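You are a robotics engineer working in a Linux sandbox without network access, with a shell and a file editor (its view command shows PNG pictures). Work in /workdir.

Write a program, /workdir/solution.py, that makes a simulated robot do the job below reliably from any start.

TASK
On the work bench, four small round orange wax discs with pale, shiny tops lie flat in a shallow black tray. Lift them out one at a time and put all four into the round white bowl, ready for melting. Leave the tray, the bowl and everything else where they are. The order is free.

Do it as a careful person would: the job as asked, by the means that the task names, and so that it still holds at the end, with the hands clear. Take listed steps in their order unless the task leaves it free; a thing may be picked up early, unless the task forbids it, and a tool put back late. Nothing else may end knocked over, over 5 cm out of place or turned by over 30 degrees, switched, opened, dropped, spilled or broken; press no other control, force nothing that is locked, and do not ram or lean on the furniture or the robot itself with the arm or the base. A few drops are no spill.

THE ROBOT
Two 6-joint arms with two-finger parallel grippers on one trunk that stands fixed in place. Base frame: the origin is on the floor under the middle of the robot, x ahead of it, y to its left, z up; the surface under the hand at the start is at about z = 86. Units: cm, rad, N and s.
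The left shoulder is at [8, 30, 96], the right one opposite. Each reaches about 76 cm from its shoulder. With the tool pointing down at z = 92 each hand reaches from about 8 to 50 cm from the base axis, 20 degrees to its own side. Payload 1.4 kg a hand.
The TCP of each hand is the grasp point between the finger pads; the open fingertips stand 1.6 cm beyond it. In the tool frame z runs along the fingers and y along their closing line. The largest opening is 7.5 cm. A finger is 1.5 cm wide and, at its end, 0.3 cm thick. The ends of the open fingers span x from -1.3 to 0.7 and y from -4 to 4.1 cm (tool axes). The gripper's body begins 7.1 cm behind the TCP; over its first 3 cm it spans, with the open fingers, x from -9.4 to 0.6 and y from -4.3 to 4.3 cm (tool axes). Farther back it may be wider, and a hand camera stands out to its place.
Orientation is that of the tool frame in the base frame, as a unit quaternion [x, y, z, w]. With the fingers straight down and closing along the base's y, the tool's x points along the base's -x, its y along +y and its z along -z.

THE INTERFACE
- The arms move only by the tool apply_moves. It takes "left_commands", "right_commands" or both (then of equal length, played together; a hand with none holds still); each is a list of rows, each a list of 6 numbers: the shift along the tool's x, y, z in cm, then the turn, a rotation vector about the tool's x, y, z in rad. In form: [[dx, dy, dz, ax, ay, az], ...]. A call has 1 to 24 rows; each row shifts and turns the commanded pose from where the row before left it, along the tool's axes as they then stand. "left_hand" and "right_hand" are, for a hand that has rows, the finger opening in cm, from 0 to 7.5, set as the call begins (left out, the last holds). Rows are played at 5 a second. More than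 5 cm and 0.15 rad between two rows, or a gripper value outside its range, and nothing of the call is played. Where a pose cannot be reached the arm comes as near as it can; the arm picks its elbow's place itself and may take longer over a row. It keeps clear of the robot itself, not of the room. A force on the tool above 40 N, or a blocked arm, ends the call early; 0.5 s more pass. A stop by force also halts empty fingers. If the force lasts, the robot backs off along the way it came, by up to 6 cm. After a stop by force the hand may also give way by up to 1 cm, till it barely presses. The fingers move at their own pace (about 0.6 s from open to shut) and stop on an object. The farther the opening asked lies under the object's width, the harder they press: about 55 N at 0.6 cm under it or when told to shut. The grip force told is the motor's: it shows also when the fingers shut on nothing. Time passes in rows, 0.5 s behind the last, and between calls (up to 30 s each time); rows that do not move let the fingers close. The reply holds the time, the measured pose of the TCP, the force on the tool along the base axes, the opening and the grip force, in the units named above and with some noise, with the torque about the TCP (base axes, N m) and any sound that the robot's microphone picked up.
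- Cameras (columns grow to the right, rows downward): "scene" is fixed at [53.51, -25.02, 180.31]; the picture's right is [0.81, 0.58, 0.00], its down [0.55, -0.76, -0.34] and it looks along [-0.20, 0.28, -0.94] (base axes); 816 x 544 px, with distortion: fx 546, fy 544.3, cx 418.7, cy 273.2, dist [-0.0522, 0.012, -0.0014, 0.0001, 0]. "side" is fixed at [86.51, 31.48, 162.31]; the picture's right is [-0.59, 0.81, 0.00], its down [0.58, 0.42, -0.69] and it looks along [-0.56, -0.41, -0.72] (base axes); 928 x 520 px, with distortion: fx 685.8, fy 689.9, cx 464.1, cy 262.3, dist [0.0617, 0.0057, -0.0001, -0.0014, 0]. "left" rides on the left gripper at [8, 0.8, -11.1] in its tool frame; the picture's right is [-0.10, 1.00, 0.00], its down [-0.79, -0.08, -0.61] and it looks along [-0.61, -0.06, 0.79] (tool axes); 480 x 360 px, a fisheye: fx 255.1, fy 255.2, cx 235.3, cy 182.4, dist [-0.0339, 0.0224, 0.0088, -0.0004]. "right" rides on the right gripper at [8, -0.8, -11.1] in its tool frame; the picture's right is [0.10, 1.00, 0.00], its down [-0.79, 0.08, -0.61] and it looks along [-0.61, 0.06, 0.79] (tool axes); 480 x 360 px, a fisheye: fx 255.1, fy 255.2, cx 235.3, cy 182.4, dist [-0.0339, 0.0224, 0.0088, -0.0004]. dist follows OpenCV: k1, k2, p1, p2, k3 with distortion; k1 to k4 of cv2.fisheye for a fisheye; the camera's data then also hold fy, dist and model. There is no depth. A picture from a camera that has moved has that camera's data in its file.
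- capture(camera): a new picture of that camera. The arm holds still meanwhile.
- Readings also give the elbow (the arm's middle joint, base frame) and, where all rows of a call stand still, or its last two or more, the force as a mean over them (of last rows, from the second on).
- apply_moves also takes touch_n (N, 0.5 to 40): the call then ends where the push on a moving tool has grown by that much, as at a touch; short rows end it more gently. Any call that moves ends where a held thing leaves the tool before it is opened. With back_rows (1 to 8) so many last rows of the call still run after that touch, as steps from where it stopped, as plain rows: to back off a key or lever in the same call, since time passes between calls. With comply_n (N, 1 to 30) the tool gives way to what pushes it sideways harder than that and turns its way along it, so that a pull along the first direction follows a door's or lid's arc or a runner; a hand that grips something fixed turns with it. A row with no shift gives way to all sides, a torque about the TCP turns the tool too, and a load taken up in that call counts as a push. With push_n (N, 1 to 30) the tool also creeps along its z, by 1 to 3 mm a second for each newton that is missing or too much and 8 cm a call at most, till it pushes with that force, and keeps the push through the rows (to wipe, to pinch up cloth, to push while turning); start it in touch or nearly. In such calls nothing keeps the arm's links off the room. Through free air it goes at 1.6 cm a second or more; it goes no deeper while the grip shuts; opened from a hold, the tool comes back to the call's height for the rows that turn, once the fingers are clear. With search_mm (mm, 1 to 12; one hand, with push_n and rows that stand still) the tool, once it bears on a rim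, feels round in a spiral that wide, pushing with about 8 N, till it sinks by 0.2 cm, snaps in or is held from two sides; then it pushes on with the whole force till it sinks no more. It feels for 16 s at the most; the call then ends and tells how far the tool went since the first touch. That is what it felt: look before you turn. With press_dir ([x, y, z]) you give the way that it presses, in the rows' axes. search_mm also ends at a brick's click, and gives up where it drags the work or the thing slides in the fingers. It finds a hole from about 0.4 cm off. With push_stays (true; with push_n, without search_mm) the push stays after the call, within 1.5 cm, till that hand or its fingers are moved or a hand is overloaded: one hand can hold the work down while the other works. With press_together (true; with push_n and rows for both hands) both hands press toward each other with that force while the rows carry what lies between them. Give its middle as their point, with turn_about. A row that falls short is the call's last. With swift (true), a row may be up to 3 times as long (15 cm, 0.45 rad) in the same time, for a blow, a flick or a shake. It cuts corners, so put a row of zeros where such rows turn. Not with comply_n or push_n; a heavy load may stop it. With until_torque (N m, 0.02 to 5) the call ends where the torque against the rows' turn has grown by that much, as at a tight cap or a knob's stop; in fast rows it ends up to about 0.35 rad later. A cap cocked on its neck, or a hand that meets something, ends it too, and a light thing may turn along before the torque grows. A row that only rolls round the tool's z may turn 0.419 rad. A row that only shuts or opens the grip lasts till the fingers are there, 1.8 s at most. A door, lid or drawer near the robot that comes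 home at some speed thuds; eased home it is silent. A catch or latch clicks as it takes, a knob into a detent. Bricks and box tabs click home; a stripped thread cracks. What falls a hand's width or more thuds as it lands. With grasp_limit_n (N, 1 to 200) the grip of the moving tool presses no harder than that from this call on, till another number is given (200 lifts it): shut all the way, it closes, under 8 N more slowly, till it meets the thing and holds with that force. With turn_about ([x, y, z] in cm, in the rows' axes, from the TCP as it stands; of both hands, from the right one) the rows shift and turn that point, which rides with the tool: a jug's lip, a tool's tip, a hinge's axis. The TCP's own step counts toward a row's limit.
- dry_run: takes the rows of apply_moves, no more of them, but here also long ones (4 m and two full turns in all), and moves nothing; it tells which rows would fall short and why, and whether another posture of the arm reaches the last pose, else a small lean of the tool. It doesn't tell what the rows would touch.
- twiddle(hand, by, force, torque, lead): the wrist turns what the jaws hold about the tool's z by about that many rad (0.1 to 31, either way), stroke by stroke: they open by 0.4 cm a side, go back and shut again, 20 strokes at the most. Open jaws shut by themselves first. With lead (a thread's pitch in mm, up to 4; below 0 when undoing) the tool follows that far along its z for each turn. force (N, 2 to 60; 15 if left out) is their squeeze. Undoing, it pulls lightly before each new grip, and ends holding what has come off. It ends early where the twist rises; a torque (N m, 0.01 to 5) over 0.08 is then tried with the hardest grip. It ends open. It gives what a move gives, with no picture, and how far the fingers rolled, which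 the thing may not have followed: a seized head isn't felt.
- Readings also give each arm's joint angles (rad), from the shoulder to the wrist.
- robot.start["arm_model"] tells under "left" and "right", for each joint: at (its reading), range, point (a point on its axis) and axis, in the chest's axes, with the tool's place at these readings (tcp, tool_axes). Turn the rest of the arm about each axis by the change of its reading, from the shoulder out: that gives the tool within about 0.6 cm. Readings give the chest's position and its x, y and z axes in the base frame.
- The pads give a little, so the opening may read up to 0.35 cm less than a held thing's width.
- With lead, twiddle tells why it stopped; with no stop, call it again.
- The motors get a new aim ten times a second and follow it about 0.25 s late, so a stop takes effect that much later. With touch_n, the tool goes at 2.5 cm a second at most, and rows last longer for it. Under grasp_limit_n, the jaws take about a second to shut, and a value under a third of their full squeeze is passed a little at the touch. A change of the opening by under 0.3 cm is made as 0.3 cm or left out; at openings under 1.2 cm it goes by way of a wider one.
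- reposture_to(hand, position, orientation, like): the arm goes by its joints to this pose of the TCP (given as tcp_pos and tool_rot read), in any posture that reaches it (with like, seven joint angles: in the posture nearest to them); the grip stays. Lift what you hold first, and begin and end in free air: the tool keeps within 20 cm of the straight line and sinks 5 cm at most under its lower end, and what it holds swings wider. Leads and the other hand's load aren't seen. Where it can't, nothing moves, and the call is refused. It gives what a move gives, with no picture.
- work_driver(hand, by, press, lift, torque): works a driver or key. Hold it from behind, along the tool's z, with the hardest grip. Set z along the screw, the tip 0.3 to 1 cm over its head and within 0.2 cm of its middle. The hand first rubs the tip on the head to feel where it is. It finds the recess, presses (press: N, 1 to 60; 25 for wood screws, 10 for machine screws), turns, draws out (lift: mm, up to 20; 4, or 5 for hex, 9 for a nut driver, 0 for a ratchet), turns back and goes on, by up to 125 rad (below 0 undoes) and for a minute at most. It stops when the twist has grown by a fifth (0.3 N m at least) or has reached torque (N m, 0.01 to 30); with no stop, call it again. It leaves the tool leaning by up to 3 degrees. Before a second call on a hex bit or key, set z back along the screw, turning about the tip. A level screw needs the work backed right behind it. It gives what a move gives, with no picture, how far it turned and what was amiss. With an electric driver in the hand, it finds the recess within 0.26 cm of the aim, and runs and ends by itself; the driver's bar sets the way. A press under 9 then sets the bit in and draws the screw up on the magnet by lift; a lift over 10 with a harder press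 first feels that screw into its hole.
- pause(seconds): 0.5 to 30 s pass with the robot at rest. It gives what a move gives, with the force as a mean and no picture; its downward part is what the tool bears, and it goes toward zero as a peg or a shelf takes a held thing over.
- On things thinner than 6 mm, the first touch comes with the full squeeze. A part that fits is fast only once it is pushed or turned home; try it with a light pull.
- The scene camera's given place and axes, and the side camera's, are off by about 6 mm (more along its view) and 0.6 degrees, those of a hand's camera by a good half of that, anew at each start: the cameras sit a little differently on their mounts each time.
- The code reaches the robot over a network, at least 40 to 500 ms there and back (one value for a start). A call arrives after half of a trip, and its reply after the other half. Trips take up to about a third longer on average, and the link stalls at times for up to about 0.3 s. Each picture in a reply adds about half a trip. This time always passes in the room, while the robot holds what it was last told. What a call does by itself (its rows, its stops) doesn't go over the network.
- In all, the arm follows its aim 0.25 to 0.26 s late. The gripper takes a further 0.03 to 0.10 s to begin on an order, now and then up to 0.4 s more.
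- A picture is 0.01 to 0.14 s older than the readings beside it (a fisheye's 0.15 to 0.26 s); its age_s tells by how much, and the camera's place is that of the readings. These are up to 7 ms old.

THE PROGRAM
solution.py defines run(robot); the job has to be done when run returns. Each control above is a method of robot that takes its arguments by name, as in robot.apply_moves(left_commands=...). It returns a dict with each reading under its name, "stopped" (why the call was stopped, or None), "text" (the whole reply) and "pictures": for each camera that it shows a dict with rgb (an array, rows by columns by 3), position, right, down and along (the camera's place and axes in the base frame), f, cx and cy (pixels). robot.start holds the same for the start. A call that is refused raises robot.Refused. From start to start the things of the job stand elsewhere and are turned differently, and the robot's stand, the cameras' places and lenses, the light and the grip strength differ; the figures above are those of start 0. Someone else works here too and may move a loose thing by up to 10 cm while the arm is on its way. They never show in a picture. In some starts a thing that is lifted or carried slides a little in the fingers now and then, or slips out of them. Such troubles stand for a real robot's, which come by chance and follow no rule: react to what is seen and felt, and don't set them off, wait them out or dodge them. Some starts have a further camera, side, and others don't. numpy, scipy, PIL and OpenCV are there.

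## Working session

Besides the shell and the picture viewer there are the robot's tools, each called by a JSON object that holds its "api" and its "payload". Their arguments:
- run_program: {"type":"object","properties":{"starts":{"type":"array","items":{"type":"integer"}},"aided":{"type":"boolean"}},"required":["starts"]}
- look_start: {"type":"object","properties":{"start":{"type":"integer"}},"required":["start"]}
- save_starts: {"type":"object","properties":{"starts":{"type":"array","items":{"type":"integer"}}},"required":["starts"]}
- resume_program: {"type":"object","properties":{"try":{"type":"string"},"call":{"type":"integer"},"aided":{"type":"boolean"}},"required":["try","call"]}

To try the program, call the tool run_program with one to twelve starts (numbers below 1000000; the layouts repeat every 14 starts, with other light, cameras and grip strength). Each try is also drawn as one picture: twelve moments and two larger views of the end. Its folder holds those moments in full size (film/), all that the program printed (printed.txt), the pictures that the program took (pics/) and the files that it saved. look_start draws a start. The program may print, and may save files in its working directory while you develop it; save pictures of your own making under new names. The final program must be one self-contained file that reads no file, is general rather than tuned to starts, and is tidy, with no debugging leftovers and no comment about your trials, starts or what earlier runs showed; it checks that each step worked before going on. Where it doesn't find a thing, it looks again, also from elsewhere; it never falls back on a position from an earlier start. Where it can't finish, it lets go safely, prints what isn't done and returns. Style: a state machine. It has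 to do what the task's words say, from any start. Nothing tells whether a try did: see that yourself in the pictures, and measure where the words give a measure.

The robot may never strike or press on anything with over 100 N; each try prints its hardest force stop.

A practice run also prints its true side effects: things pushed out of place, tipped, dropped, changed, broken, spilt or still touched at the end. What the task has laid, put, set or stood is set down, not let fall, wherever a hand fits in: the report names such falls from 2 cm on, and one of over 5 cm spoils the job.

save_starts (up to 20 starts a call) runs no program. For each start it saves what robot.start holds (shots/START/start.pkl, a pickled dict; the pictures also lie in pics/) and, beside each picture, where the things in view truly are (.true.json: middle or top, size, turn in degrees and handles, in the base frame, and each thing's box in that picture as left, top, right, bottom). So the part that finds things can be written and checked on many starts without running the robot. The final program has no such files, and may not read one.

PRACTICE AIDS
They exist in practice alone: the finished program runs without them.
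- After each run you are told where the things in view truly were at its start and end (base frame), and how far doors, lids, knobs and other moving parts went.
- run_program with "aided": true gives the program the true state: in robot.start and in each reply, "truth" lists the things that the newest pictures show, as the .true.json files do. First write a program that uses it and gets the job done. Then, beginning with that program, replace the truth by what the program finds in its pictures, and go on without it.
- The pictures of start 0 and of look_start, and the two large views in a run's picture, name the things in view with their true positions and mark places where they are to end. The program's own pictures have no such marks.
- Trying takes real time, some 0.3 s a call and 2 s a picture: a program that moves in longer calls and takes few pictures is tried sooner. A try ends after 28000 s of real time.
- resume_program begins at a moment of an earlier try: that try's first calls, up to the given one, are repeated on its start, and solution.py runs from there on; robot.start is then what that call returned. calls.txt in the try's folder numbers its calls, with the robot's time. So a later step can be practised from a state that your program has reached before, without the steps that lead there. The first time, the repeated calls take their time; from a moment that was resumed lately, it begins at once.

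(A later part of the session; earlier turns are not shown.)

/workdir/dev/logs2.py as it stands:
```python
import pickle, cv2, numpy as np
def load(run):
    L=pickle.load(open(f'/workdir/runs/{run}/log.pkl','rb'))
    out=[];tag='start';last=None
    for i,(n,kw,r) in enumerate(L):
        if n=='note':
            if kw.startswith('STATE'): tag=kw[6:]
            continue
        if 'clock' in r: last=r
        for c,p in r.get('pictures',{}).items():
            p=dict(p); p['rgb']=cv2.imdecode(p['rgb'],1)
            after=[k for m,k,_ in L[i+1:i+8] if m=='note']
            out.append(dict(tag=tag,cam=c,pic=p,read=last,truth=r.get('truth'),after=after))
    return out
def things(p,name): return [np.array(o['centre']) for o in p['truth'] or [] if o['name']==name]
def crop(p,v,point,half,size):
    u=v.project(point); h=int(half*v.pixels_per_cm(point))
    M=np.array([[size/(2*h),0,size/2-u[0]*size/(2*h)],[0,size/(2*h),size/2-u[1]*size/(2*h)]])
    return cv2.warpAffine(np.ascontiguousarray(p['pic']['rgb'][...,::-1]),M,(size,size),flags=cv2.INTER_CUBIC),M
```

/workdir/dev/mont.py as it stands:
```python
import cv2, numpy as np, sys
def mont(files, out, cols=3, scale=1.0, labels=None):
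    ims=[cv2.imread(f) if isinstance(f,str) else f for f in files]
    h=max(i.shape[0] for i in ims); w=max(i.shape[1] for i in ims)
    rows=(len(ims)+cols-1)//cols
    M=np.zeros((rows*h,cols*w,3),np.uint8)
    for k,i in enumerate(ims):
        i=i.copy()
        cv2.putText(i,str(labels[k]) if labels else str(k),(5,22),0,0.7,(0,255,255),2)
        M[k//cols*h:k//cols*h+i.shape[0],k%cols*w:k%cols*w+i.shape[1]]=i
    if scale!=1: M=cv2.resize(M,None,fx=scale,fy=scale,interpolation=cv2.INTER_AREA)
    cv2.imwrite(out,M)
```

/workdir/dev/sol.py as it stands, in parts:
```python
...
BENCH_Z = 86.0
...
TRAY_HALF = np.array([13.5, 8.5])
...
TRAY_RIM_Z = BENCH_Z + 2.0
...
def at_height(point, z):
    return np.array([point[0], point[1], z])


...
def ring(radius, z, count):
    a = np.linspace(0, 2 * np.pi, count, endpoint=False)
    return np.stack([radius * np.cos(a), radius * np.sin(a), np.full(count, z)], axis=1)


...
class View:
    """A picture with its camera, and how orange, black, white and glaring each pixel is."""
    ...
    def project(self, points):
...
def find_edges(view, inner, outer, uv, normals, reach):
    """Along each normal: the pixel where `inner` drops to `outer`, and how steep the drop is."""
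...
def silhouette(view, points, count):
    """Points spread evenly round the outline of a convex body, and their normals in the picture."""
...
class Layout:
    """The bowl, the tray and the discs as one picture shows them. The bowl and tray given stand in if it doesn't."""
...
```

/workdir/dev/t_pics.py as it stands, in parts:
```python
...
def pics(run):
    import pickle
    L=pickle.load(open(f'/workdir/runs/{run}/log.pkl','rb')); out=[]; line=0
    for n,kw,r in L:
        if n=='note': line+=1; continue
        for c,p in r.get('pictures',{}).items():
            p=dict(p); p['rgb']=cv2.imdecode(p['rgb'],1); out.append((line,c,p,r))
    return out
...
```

View /workdir/runs/015_start16/film.png

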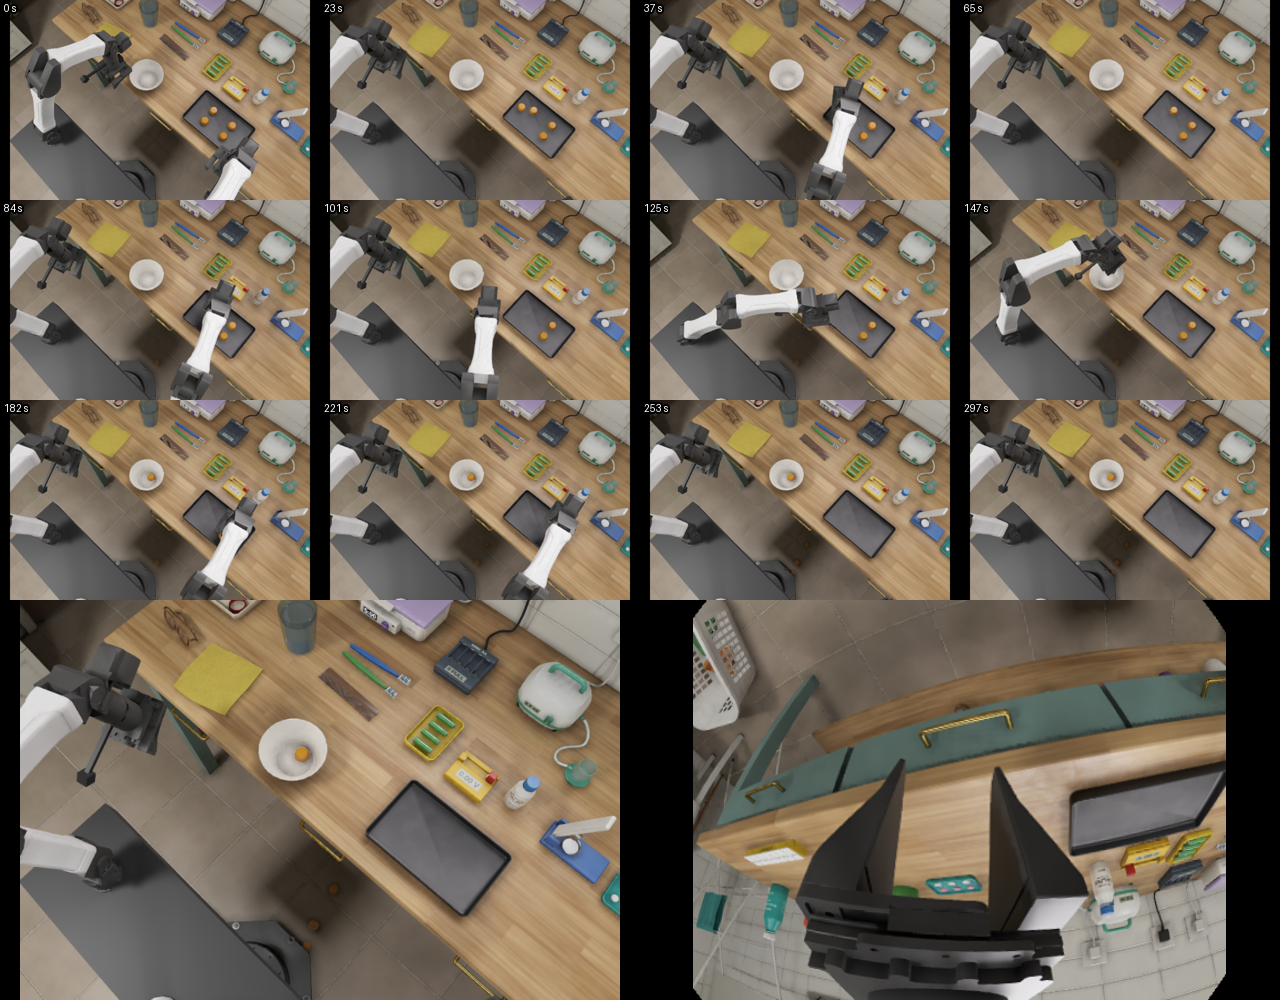

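```bash
cd /workdir/dev; grep -n -E '^(choose|costs|survey|tray|down|SOUND|STATE relay)' ../runs/015_start16/trace.txt | cut -c1-220; cat t_pics.py; cat t_wood.py; python3 - <<'E'
import json
d=json.load(open('/workdir/shots/16/pics/000_scene.true.json')) if False else None
import glob
print(glob.glob('/workdir/shots/16/*'), glob.glob('/workdir/shots/16/pics/*'))
E
```

```text
20:tray [ 58.12 -18.17  86.4 ] 89.97 0.92
21:survey [ 25.49 -16.76 181.59] [52.82 18.28 92.11] out [[ 55.   -23.12  86.4 ] [ 55.12 -13.12  86.4 ] [ 61.   -23.12  86.4 ] [ 61.   -13.25  86.4 ]] in []
23:costs 46.00 19.00 11.00
24:choose right [ 55.12 -13.12  86.4 ] 19.00 0 room 4.01 lean 8   [41.47 -2.92 86.  ]
44:tray [ 58.1  -18.17  86.4 ] 89.87 0.96
45:survey [ 25.49 -16.76 181.59] [52.82 18.28 92.1 ] out [[ 55.   -23.12  86.4 ] [ 61.   -23.25  86.4 ] [ 58.75  -8.25  86.4 ] [ 61.   -13.25  86.4 ]] in []
47:costs 60.49 31.50 14.00
48:choose right [58.75 -8.25 86.4 ] 31.50 15 room 3.23 lean 8   [43.78 -2.98 86.  ]
68:down [ 0.02 -0.01 -0.01]
71:STATE relay
79:down [-0.05  0.05  0.07]
81:SOUND heard: thud
94:tray [ 58.13 -18.2   86.4 ] 89.88 0.95
95:survey [ 25.49 -16.76 181.59] [52.82 18.29 92.11] out [[ 55.12 -23.12  86.4 ] [ 61.   -23.25  86.4 ] [ 61.   -13.25  86.4 ]] in []
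97:costs 125.70 29.00 13.00
98:choose right [ 61.   -13.25  86.4 ] 29.00 0 room 5.29 lean 8   [44.41 -1.48 86.  ]
120:down [-0.01  0.03  0.01]
123:STATE relay
131:down [ 0.03  0.   -0.08]
145:tray [ 58.17 -18.11  86.4 ] 89.75 0.98
146:survey [ 25.49 -16.76 181.59] [52.82 18.28 92.1 ] out [[ 55.12 -23.12  86.4 ] [ 61.12 -23.12  86.4 ] [ 44.75  -1.5   86.  ]] in []
148:choose left [44.75 -1.5  86.  ] 14.00 0 room 4.99 lean 8   
174:down [ 0.11 -0.08  0.08]
194:down [-0.08  0.11 -0.09]
207:tray [ 58.17 -18.11  86.4 ] 89.64 0.95
208:survey [ 25.49 -16.76 181.59] [52.81 18.28 92.11] out [[ 55.12 -23.12  86.4 ] [ 61.   -23.12  86.4 ]] in [[54.66 17.53 86.4 ]]
210:costs 121.88 13.00 8.00
211:choose right [ 55.12 -23.12  86.4 ] 13.00 0 room 4.00 lean 8   [41.47 -3.92 86.  ]
234:down [ 0.04 -0.04 -0.05]
237:STATE relay
245:down [-0.02  0.09 -0.01]
247:SOUND heard: thud, thud
258:tray [ 58.2  -18.27  86.4 ] 89.91 0.99
259:survey [ 25.49 -16.76 181.59] [52.81 18.28 92.11] out [[ 61.12 -23.25  86.4 ]] in [[54.66 17.53 86.4 ]]
261:costs 145.09 26.00 9.00
262:choose right [ 61.12 -23.25  86.4 ] 26.00 0 room 5.21 lean 8   [43.97 -2.99 86.  ]
283:down [-0.09 -0.01  0.03]
286:STATE relay
294:down [-0.03 -0.04  0.06]
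296:SOUND heard: thud
306:survey [ 25.49 -16.76 181.59] [52.81 18.28 92.11] out [] in [[54.66 17.53 86.4 ]]
309:survey [100.22   4.36 164.03] [52.9  17.97 92.06] out [] in [[54.95 17.42 86.4 ]]
317:survey [ 32.87  23.94 113.44] [52.29 18.12 92.19] out [] in [[53.94 17.57 86.4 ]]
323:survey [ 34.58   9.1  112.61] [51.7  17.45 92.43] out [] in [[53.55 16.9  86.4 ]]
335:survey [ 33.36 -23.45 113.31] [51.21 19.2  92.  ] out [] in []
342:survey [ 33.47  -9.62 111.97] [51.83 19.38 92.23] out [] in []
348:survey [ 25.49 -16.76 181.59] [52.81 18.28 92.11] out [] in [[54.66 17.53 86.4 ]]
351:survey [100.22   4.36 164.03] [52.9  17.97 92.06] out [] in [[54.95 17.42 86.4 ]]
359:survey [ 32.89  23.86 113.32] [52.37 18.12 92.13] out [] in [[54.02 17.57 86.4 ]]
364:survey [ 34.44   9.48 112.68] [51.72 17.44 92.38] out [] in [[53.57 16.89 86.4 ]]
376:survey [ 33.16 -23.6  112.96] [51.19 19.24 92.02] out [] in []
384:survey [ 33.5   -9.56 111.94] [51.84 19.32 92.25] out [] in []
import sys,cv2,numpy as np
from logs2 import load
from mont import mont
from sol import View
def pics(run):
    import pickle
    L=pickle.load(open(f'/workdir/runs/{run}/log.pkl','rb')); out=[]; line=0
    for n,kw,r in L:
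        if n=='note': line+=1; continue
        for c,p in r.get('pictures',{}).items():
            p=dict(p); p['rgb']=cv2.imdecode(p['rgb'],1); out.append((line,c,p,r))
    return out
if __name__=='__main__':
    ims=[];lab=[]
    for a in sys.argv[1:]:
        run,ls=a.split(':'); P=pics(run)
        for l in ls.split(','):
            line,c,p,r=min(P,key=lambda x:abs(x[0]-int(l)))
            im=np.ascontiguousarray(p['rgb'][...,::-1])
            if c in('scene','side'):
                u=View(p).project(np.array([52.,3,86])).astype(int)
                M=np.array([[2,0,240-2*u[0]],[0,2,180-2*u[1]]],float); im=cv2.warpAffine(im,M,(480,360))
            ims.append(im); lab.append('%s %d %s'%(run[-2:],line,c))
    mont(ims,'/workdir/dev/o.png',3,0.85,lab)
from sol import *
from logs2 import *
from mont import mont
import sys
ims=[];lab=[]
for run in sys.argv[1:]:
  for p in load(run):
    if p['cam'] in('left','right') and p['tag']=='approach':
        d=[a for a in p['after'][:2] if a.startswith('disc')]
        q=float(d[0].split()[-1]) if d else -1
        if q<0.8:
            v=View(p['pic'])
            im=np.ascontiguousarray(p['pic']['rgb'][...,::-1])[20:230,130:350]
            o=cv2.cvtColor((v.orange/1.6*255).astype(np.uint8),cv2.COLOR_GRAY2BGR)[20:230,130:350]
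            ims.append(np.vstack([im,o])); lab.append('%s %.0f q%.2f'%(run[9:],p['read']['clock'],q))
            print(lab[-1],'wood %.2f'%v.wood,d[:1])
mont(ims[:21],'m0.png',7,1,lab)
['/workdir/shots/16/start.pkl', '/workdir/shots/16/pics'] ['/workdir/shots/16/pics/000_scene.png', '/workdir/shots/16/pics/000_left.json', '/workdir/shots/16/pics/000_left.png', '/workdir/shots/16/pics/000_side.true.json', '/workdir/shots/16/pics/000_scene.json', '/workdir/shots/16/pics/000_scene.true.json', '/workdir/shots/16/pics/000_right.true.json', '/workdir/shots/16/pics/000_right.png', '/workdir/shots/16/pics/000_left.true.json', '/workdir/shots/16/pics/000_side.json', '/workdir/shots/16/pics/000_right.json', '/workdir/shots/16/pics/000_side.png']
```

```bash
cd /workdir/dev; sed -n '95,125p' ../runs/015_start29/trace.txt | cut -c1-260; echo; sed -n '425,452p' ../runs/015_start20/trace.txt | cut -c1-260; cat t_plan.py; cat t_plan2.py; cat ed.py
```

```text
stop arrived -0.00 0 0.78
mv l 70.80 tip [49.08 -6.01 86.8 ] lag [ 0.41 -0.09  1.25] tilt 26.99 w 4.61 0.00 F [-4.7  4.6  0.4]  
down [ 0.12 -0.03 -0.03]
mv l 74.80 tip [49.01 -6.19 86.8 ] lag [ 0.34 -0.27  1.25] tilt 26.91 w 3.68 14.40 F [-5.8  4.7  0.1]  
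GRIP left tilt 26.91 rel [0.21 0.12 0.03] roll 0.28 w 3.68
STATE carry
   truth make[53.1,-14.5,87.0]y90 wash[46.6,15.7,89.1] wax [50.1,-19.5,87.2] wax [49.5,-5.9,87.2] wax [56.1,-19.5,87.2] wax [56.1,-9.5,87.2]
bowl [46.17 15.49 92.02] 1.00
mv l 77.80 tip [48.97 -6.   89.96] lag [-0.01  0.17 -1.04] tilt 28.58 w 3.68 14.30 F [-7.9  5.3 -3.6]  
mv l 80.50 tip [47.98  0.12 90.61] lag [  1.6  -15.    -4.84] tilt 23.28 w 0.99 0.00 F [ 5.6 -4.2  2.2]  stopped in row 5 (left hand): the held thing left the tool; the commanded pose is now the measured one
STATE withdraw
mv l 82.60 tip [47.99  0.12 90.58] lag [ 0.01  0.   -0.03] tilt 23.28 w 4.61 0.00 F [-3.8  1.7 -0.8]  
mv l 84.30 tip [48.1   0.09 94.55] lag [ 0.13 -0.05 -1.05] tilt 25.96 w 4.61 0.00 F [-0.6  0.3 -2.9]  
mv l 87.90 tip [30.1  40.04 97.15] lag [ 0.1   0.02 -0.45] tilt 14.87 w 4.61 0.10 F [ 0.9 -0.6 -1.6]  
STATE survey
   truth make[53.1,-14.5,87.0]y90 wash[46.6,15.7,89.1] wax [50.1,-19.5,87.2] wax [49.2,-2.8,87.9]t33 wax [56.1,-19.5,87.2] wax [56.1,-9.5,87.2]
bowl [46.17 15.49 92.01] 0.97
cand [55.5 -9.5 86.4] 1.33 1.00
cand [ 55.5 -19.5  86.4] 1.22 0.95
cand [ 49.5 -19.5  86.4] 1.20 1.00
cand [48.5 -2.5 86.4] 0.81 0.75
cand [ 67.5 -14.   86.4] 0.29 0.38
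cand [67.5 -7.  86.4] 0.28 0.32
cand [72.5 -7.  86.4] 0.23 0.40
tray [ 52.63 -14.12  86.4 ] 89.20 0.53
survey [ 34.41  -4.33 185.14] [46.17 15.49 92.01] out [[ 55.5   -9.5   86.4 ] [ 55.38 -19.25  86.4 ] [ 49.5  -19.25  86.4 ] [ 48.75  -2.78  86.4 ]] in []
STATE choose
costs 57.41 33.59 26.00
choose right [48.75 -2.78 86.4 ] 29.19 0 room 1.87 lean 8 shove [ 3.19 -1.66 -0.  ] 
STATE approach
mv r 93.70 tip [48.71 -4.43 95.25] lag [ 0.46 -0.59 -0.35] tilt 17.89 w 4.56 0.00 F [-9.8 -5.2 -4. ]  

mv l 338.40 tip [49.9  -5.48 86.89] lag [-0.07  0.03  0.72] tilt 28.12 w 4.59 0.10 F [-4.3  2.5  0.9]  
stop arrived 0.05 0 0.72
mv l 339.80 tip [49.91 -5.47 86.85] lag [-0.17 -0.03  1.23] tilt 27.99 w 4.59 0.00 F [-4.7  3.1  1. ]  
down [-0.09 -0.06  0.01]
mv l 343.50 tip [49.94 -5.55 86.84] lag [-0.14 -0.1   1.22] tilt 28.07 w 3.66 11.20 F [-6.9  5.8  1.3]  
GRIP left tilt 28.07 rel [0.33 0.14 0.  ] roll -0.28 w 3.66
STATE carry
   truth make[53.6,-13.9,87.0]y89 wash[51.1,13.4,89.1] wax [49.8,11.8,88.0]t41 wax [53.2,12.7,87.2] wax [50.3,-5.5,87.2] wax [49.1,14.2,87.2]
bowl [50.53 13.62 92.  ] 1.00
mv l 346.30 tip [49.87 -5.46 89.97] lag [-0.04  0.06 -1.06] tilt 29.86 w 3.74 0.30 F [ 6.5 -4.4 -0.1]  
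mv l 347.30 tip [49.88 -5.24 89.98] lag [ -1.04 -17.71  -5.47] tilt 29.47 w 2.58 0.10 F [-5.9  4.9 -3.4]  stopped in row 1 (left hand): the held thing left the tool; the commanded pose is now the measured one
STATE withdraw
mv l 349.90 tip [49.77 -5.38 89.96] lag [-0.11 -0.14 -0.02] tilt 29.51 w 4.58 0.00 F [1.2 0.2 0.3]  
mv l 351.70 tip [49.63 -5.36 94.57] lag [-0.12 -0.   -1.03] tilt 32.54 w 4.58 0.10 F [-1.4  1.3 -3.7]  
mv l 355.60 tip [29.89 40.   97.31] lag [-0.11 -0.01 -0.29] tilt 15.06 w 4.58 0.00 F [-1.4 -0.7 -3.1]  
STATE survey
   truth make[53.6,-13.9,87.0]y89 wash[51.1,13.4,89.1] wax [49.8,11.8,88.0]t41 wax [53.2,12.7,87.2] wax [51.1,-4.8,87.2] wax [49.1,14.2,87.2]
bowl [50.53 13.59 91.99] 1.00
cand [50.5 -4.  86.4] 0.94 0.93
cand [68.  -4.5 86.4] 0.34 0.33
cand [ 67.5 -13.   86.4] 0.23 0.34
cand [ 72.5 -12.5  86.4] 0.22 0.51
cand [70.   7.5 86.4] 0.21 0.12
tray [ 53.32 -13.3   86.4 ] 88.87 0.83
survey [ 55.96  27.32 179.64] [50.53 13.59 91.99] out [[50.62 -4.12 86.4 ]] in [[52.38 12.84 86.4 ] [48.38 14.24 86.4 ]]
STATE choose
choose left [50.62 -4.12 86.4 ] 26.00 0 room 4.03 lean 8   
STATE approach
from sol import *
import sol,pickle,time,sys
np.set_printoptions(precision=2,suppress=True,linewidth=200)
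for s in range(14):
    st=pickle.load(open(f'../shots/{s}/start.pkl','rb'))
    class Rb: start=st
    j=Job(Rb()); t=time.time()
    j.layout=L=Layout(View(st['pictures']['scene'])); t1=time.time()-t
    out=[];tm=0
    while L.outside:
        t=time.time(); j.choose(); p=j.plan; tm=max(tm,time.time()-t)
        rest=[d for d in L.outside if d is not p.place]
        if p.shove is not None:
            out.append('S'); L.outside=rest+[p.place+p.shove]
        elif p.relay:
            out.append('R%d s%d>(%.0f,%.0f,%s)s%d'%(p.cost,p.swing,*(p.relay.place-L.tray[0])[:2],'bench' if p.relay.place[2]<86.2 else 'tray',p.relay.swing))
            L.outside=rest+[p.relay.place]
        else:
            out.append('L%d s%d'%(p.cost,p.swing)); L.outside=rest
        if len(out)>10: break
    print(s,L.tray[0][:2],round(t1,1),round(tm,1),*out,sep='  ')
from sol import *
import sol,pickle,time,sys
from multiprocessing import Pool
np.set_printoptions(precision=1,suppress=True,linewidth=200)
def one(s):
    st=pickle.load(open(f'../shots/{s}/start.pkl','rb'))
    class Rb: start=st
    j=Job(Rb())
    j.layout=L=Layout(View(st['pictures']['scene']))
    res=[]
    for dx,dy in [(-6.28,11.28),(-3,11.28),(0,11.28),(0,10.6),(3,11.28),(5.3,11.28),(6.28,11.28),(6.28,8),(6.28,0),(6.28,-11.28),(3,-11.28),(-3,-11.28),(-6.28,-11.28),(-6.28,0),(-6.28,9),(0,15.4),(5,15.4)]:
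        d=at_height(L.tray[0]+[dx,dy,0],0); d[2]=L.ground(d)
        L.outside=[d]; out=[]; tm=0
        while L.outside and len(out)<6:
            t=time.time(); j.choose(); p=j.plan; tm=max(tm,time.time()-t)
            lean=lean_of(p.arm.attitude(p.place+4*UP,p.swing))
            tag='%s c%d l%d s%d'%(p.arm.side[0],p.cost,lean,p.swing)
            if p.shove is not None:
                out.append('S'+tag+' '+str(p.shove[:2])+' rho%.1f'%abs((p.aside+np.sign(p.shove@p.arm.attitude(p.place+4*UP,p.swing)[:,1])*-OPENING/2*p.arm.attitude(p.place+4*UP,p.swing)[:,1])@unit(p.shove))); L.outside=[p.place+0.9*p.shove]
            elif p.relay: out.append('R'+tag); break
            else: out.append('L'+tag); break
        res.append('%d %s t%.1f  %s'%(s,(dx,dy),tm,' | '.join(out)))
    return res
with Pool(3) as P:
    for r in P.map(one,[12,0,10]): print('\n'.join(r))
def sub(f, a, b):
    s = open(f).read(); assert s.count(a) == 1, (f, a[:60], s.count(a)); open(f, 'w').write(s.replace(a, b))
def swap(f, start, end, b):
    s = open(f).read(); assert s.count(start) == 1, (f, start, s.count(start)); i = s.index(start); j = s.index(end, i + 1); open(f, 'w').write(s[:i] + b + s[j:])
```

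```bash
cd /workdir/dev; for r in ../runs/01[15]_*; do echo -n "$(basename $r) "; grep '^tray' $r/trace.txt | awk '{printf "%s ", $NF}'; echo; done; python3 - <<'E'
import json,glob
for s in range(14):
    T=json.load(open(f'/workdir/shots/{s}/pics/000_scene.true.json'))
    T=T if isinstance(T,list) else T.get('things',T)
    d={o['name']:o.get('centre') for o in T}
    dr=[v[0] for k,v in d.items() if 'drawer' in k]
    print(s,'drawer',dr[:1],'tray',d.get('makeup tray'),'bowl',d.get('washing bowl'))
E
nproc
```

```text
011_start1 0.99 0.99 0.99 0.99 0.99 0.98 0.99 0.99 0.99 
011_start10 0.88 0.83 0.85 0.87 0.85 
011_start11 0.99 0.99 1.00 0.99 0.99 0.99 0.99 
011_start12 0.54 0.58 0.55 0.57 0.53 0.57 0.57 0.63 0.60 0.57 
011_start13 0.81 0.81 0.81 0.80 0.81 
011_start3 0.94 0.95 0.93 0.96 0.96 0.97 0.99 0.98 
011_start4 0.64 0.61 0.62 0.70 0.70 0.76 0.67 
011_start5 0.51 0.52 0.51 0.51 0.53 
011_start6 0.77 0.79 0.78 0.81 0.82 0.79 0.83 0.83 
011_start7 0.95 0.94 0.86 0.94 0.92 0.95 0.95 
011_start8 0.99 1.00 1.00 0.99 0.99 0.99 0.99 0.99 
011_start9 0.70 0.70 0.71 0.69 0.71 0.70 0.72 
015_start15 0.65 0.63 0.68 0.67 0.71 0.72 0.68 0.70 
015_start16 0.92 0.96 0.95 0.98 0.95 0.99 
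015_start17 0.94 0.95 0.93 0.92 0.97 0.92 0.94 0.93 0.92 
015_start18 0.81 0.81 0.81 0.81 0.81 0.81 0.81 
015_start20 0.83 0.88 0.83 0.86 0.84 0.80 0.87 0.84 0.83 
015_start29 0.50 0.50 0.53 0.54 0.50 0.51 0.50 0.50 0.49 0.54 0.52 
0 drawer [57.5] tray [53.0, -17.2, 87.0] bowl [47.1, 11.2, 89.1]
1 drawer [57.5] tray [53.0, -14.6, 87.0] bowl [46.6, 15.7, 89.1]
2 drawer [62.5] tray [58.0, -17.7, 87.0] bowl [52.5, 18.8, 89.1]
3 drawer [57.5] tray [49.3, -12.0, 87.0] bowl [47.2, 24.0, 89.1]
4 drawer [57.5] tray [49.0, -12.0, 87.0] bowl [49.6, 18.6, 89.1]
5 drawer [57.5] tray [48.2, -7.0, 87.0] bowl [50.2, 22.7, 89.1]
6 drawer [57.5] tray [53.0, -13.5, 87.0] bowl [51.1, 13.4, 89.1]
7 drawer [57.5] tray [53.0, -12.4, 87.0] bowl [48.9, 22.8, 89.1]
8 drawer [57.5] tray [53.0, -13.3, 87.0] bowl [53.6, 19.6, 89.1]
9 drawer [52.5] tray [48.0, -12.7, 87.0] bowl [47.5, 17.7, 89.1]
10 drawer [52.5] tray [43.5, -7.0, 87.0] bowl [44.4, 31.0, 89.1]
11 drawer [52.5] tray [48.0, -12.4, 87.0] bowl [49.1, 23.9, 89.1]
12 drawer [62.5] tray [58.0, -12.2, 87.0] bowl [55.5, 21.0, 89.1]
13 drawer [52.5] tray [44.0, -7.0, 87.0] bowl [45.5, 21.3, 89.1]
2
```

```bash
cd /workdir/dev; cat > t_tray2.py <<'E'
from sol import *
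import sol,sys
from t_pics import pics
from mont import mont
ims=[];lab=[]
for run in sys.argv[1:]:
    line,c,p,r=[x for x in pics(run) if x[1]=='scene'][1]
    v=View(p); L=Layout(v)
    tr=[o for o in r['truth'] if o['name']=='makeup tray'][0]
    mid,turn=L.tray
    u=v.project(mid); k=3.6
    M=np.array([[k,0,300-k*u[0]+ (k-1)/2],[0,k,250-k*u[1]+(k-1)/2]],float)
    im=cv2.warpAffine(np.ascontiguousarray(p['rgb'][...,::-1]),M,(600,500),flags=cv2.INTER_CUBIC)
    body = np.vstack([ring(1.2, 0, 16) + at_height((TRAY_HALF - 1.2 - inset) * corner, z)
                      for inset, z in ((0.0, TRAY_RIM_Z), (0.35, BENCH_Z + 0.2)) for corner in product((-1, 1), repeat=2)])
    pts,nr=silhouette(v,body@turn.T+at_height(mid,0),100)
    uv=v.project(pts); f,drop=find_edges(v,v.black,v.black,uv,nr,1.5)
    for a,b,d in zip(uv,f,drop):
        cv2.circle(im,tuple(np.round(M@np.r_[a,1]).astype(int)),1,(0,255,0),-1)
        cv2.circle(im,tuple(np.round(M@np.r_[b,1]).astype(int)),1,(0,0,255) if d>0.2 else (255,0,0),-1)
    print(run,mid,tr['centre'],[l for l in sol._lines if l.startswith('tray')][-1], np.round(drop[::4],1))
    ims.append(im);lab.append(run)
mont(ims,'o.png',2,1,lab)
E
python3 t_tray2.py 015_start29 011_start5 011_start12 011_start4
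```

```text
015_start29 [ 52.52091092 -14.2492814   86.4       ] [53.0, -14.6, 87.0] tray [ 52.52 -14.25  86.4 ] 90.05 0.50 [1.  0.8 0.6 0.7 0.7 0.7 0.6 0.7 0.7 0.6 0.5 0.5 0.7 0.5 0.5 0.3 0.3 0.4
 0.5 0.5 0.6 0.6 0.6 0.7 0.6]
011_start5 [49.41579472 -5.41576557 86.4       ] [48.2, -7.0, 87.0] tray [49.42 -5.42 86.4 ] 90.19 0.51 [0.9 0.5 0.6 0.6 0.6 0.6 0.6 0.7 0.5 0.7 0.7 0.7 0.7 1.  0.9 0.8 0.7 0.7
 0.7 0.8 0.8 0.8 0.7 0.8 0.9]
011_start12 [ 57.36346961 -12.0474799   86.4       ] [58.0, -12.2, 87.0] tray [ 57.36 -12.05  86.4 ] 89.66 0.54 [0.8 0.8 0.8 0.8 0.7 0.7 0.5 0.5 0.7 0.7 0.6 0.6 0.9 0.8 0.8 0.7 0.6 0.6
 0.4 0.4 0.4 0.4 0.4 0.4 0.4]
011_start4 [ 48.22228278 -11.33171351  86.4       ] [49.0, -12.0, 87.0] tray [ 48.22 -11.33  86.4 ] 90.42 0.64 [0.9 0.7 0.7 0.7 0.8 0.7 0.8 0.8 0.7 0.5 0.6 0.6 0.8 0.6 0.6 0.6 0.6 0.6
 0.6 0.6 0.6 0.8 0.8 0.7 0.7]
```

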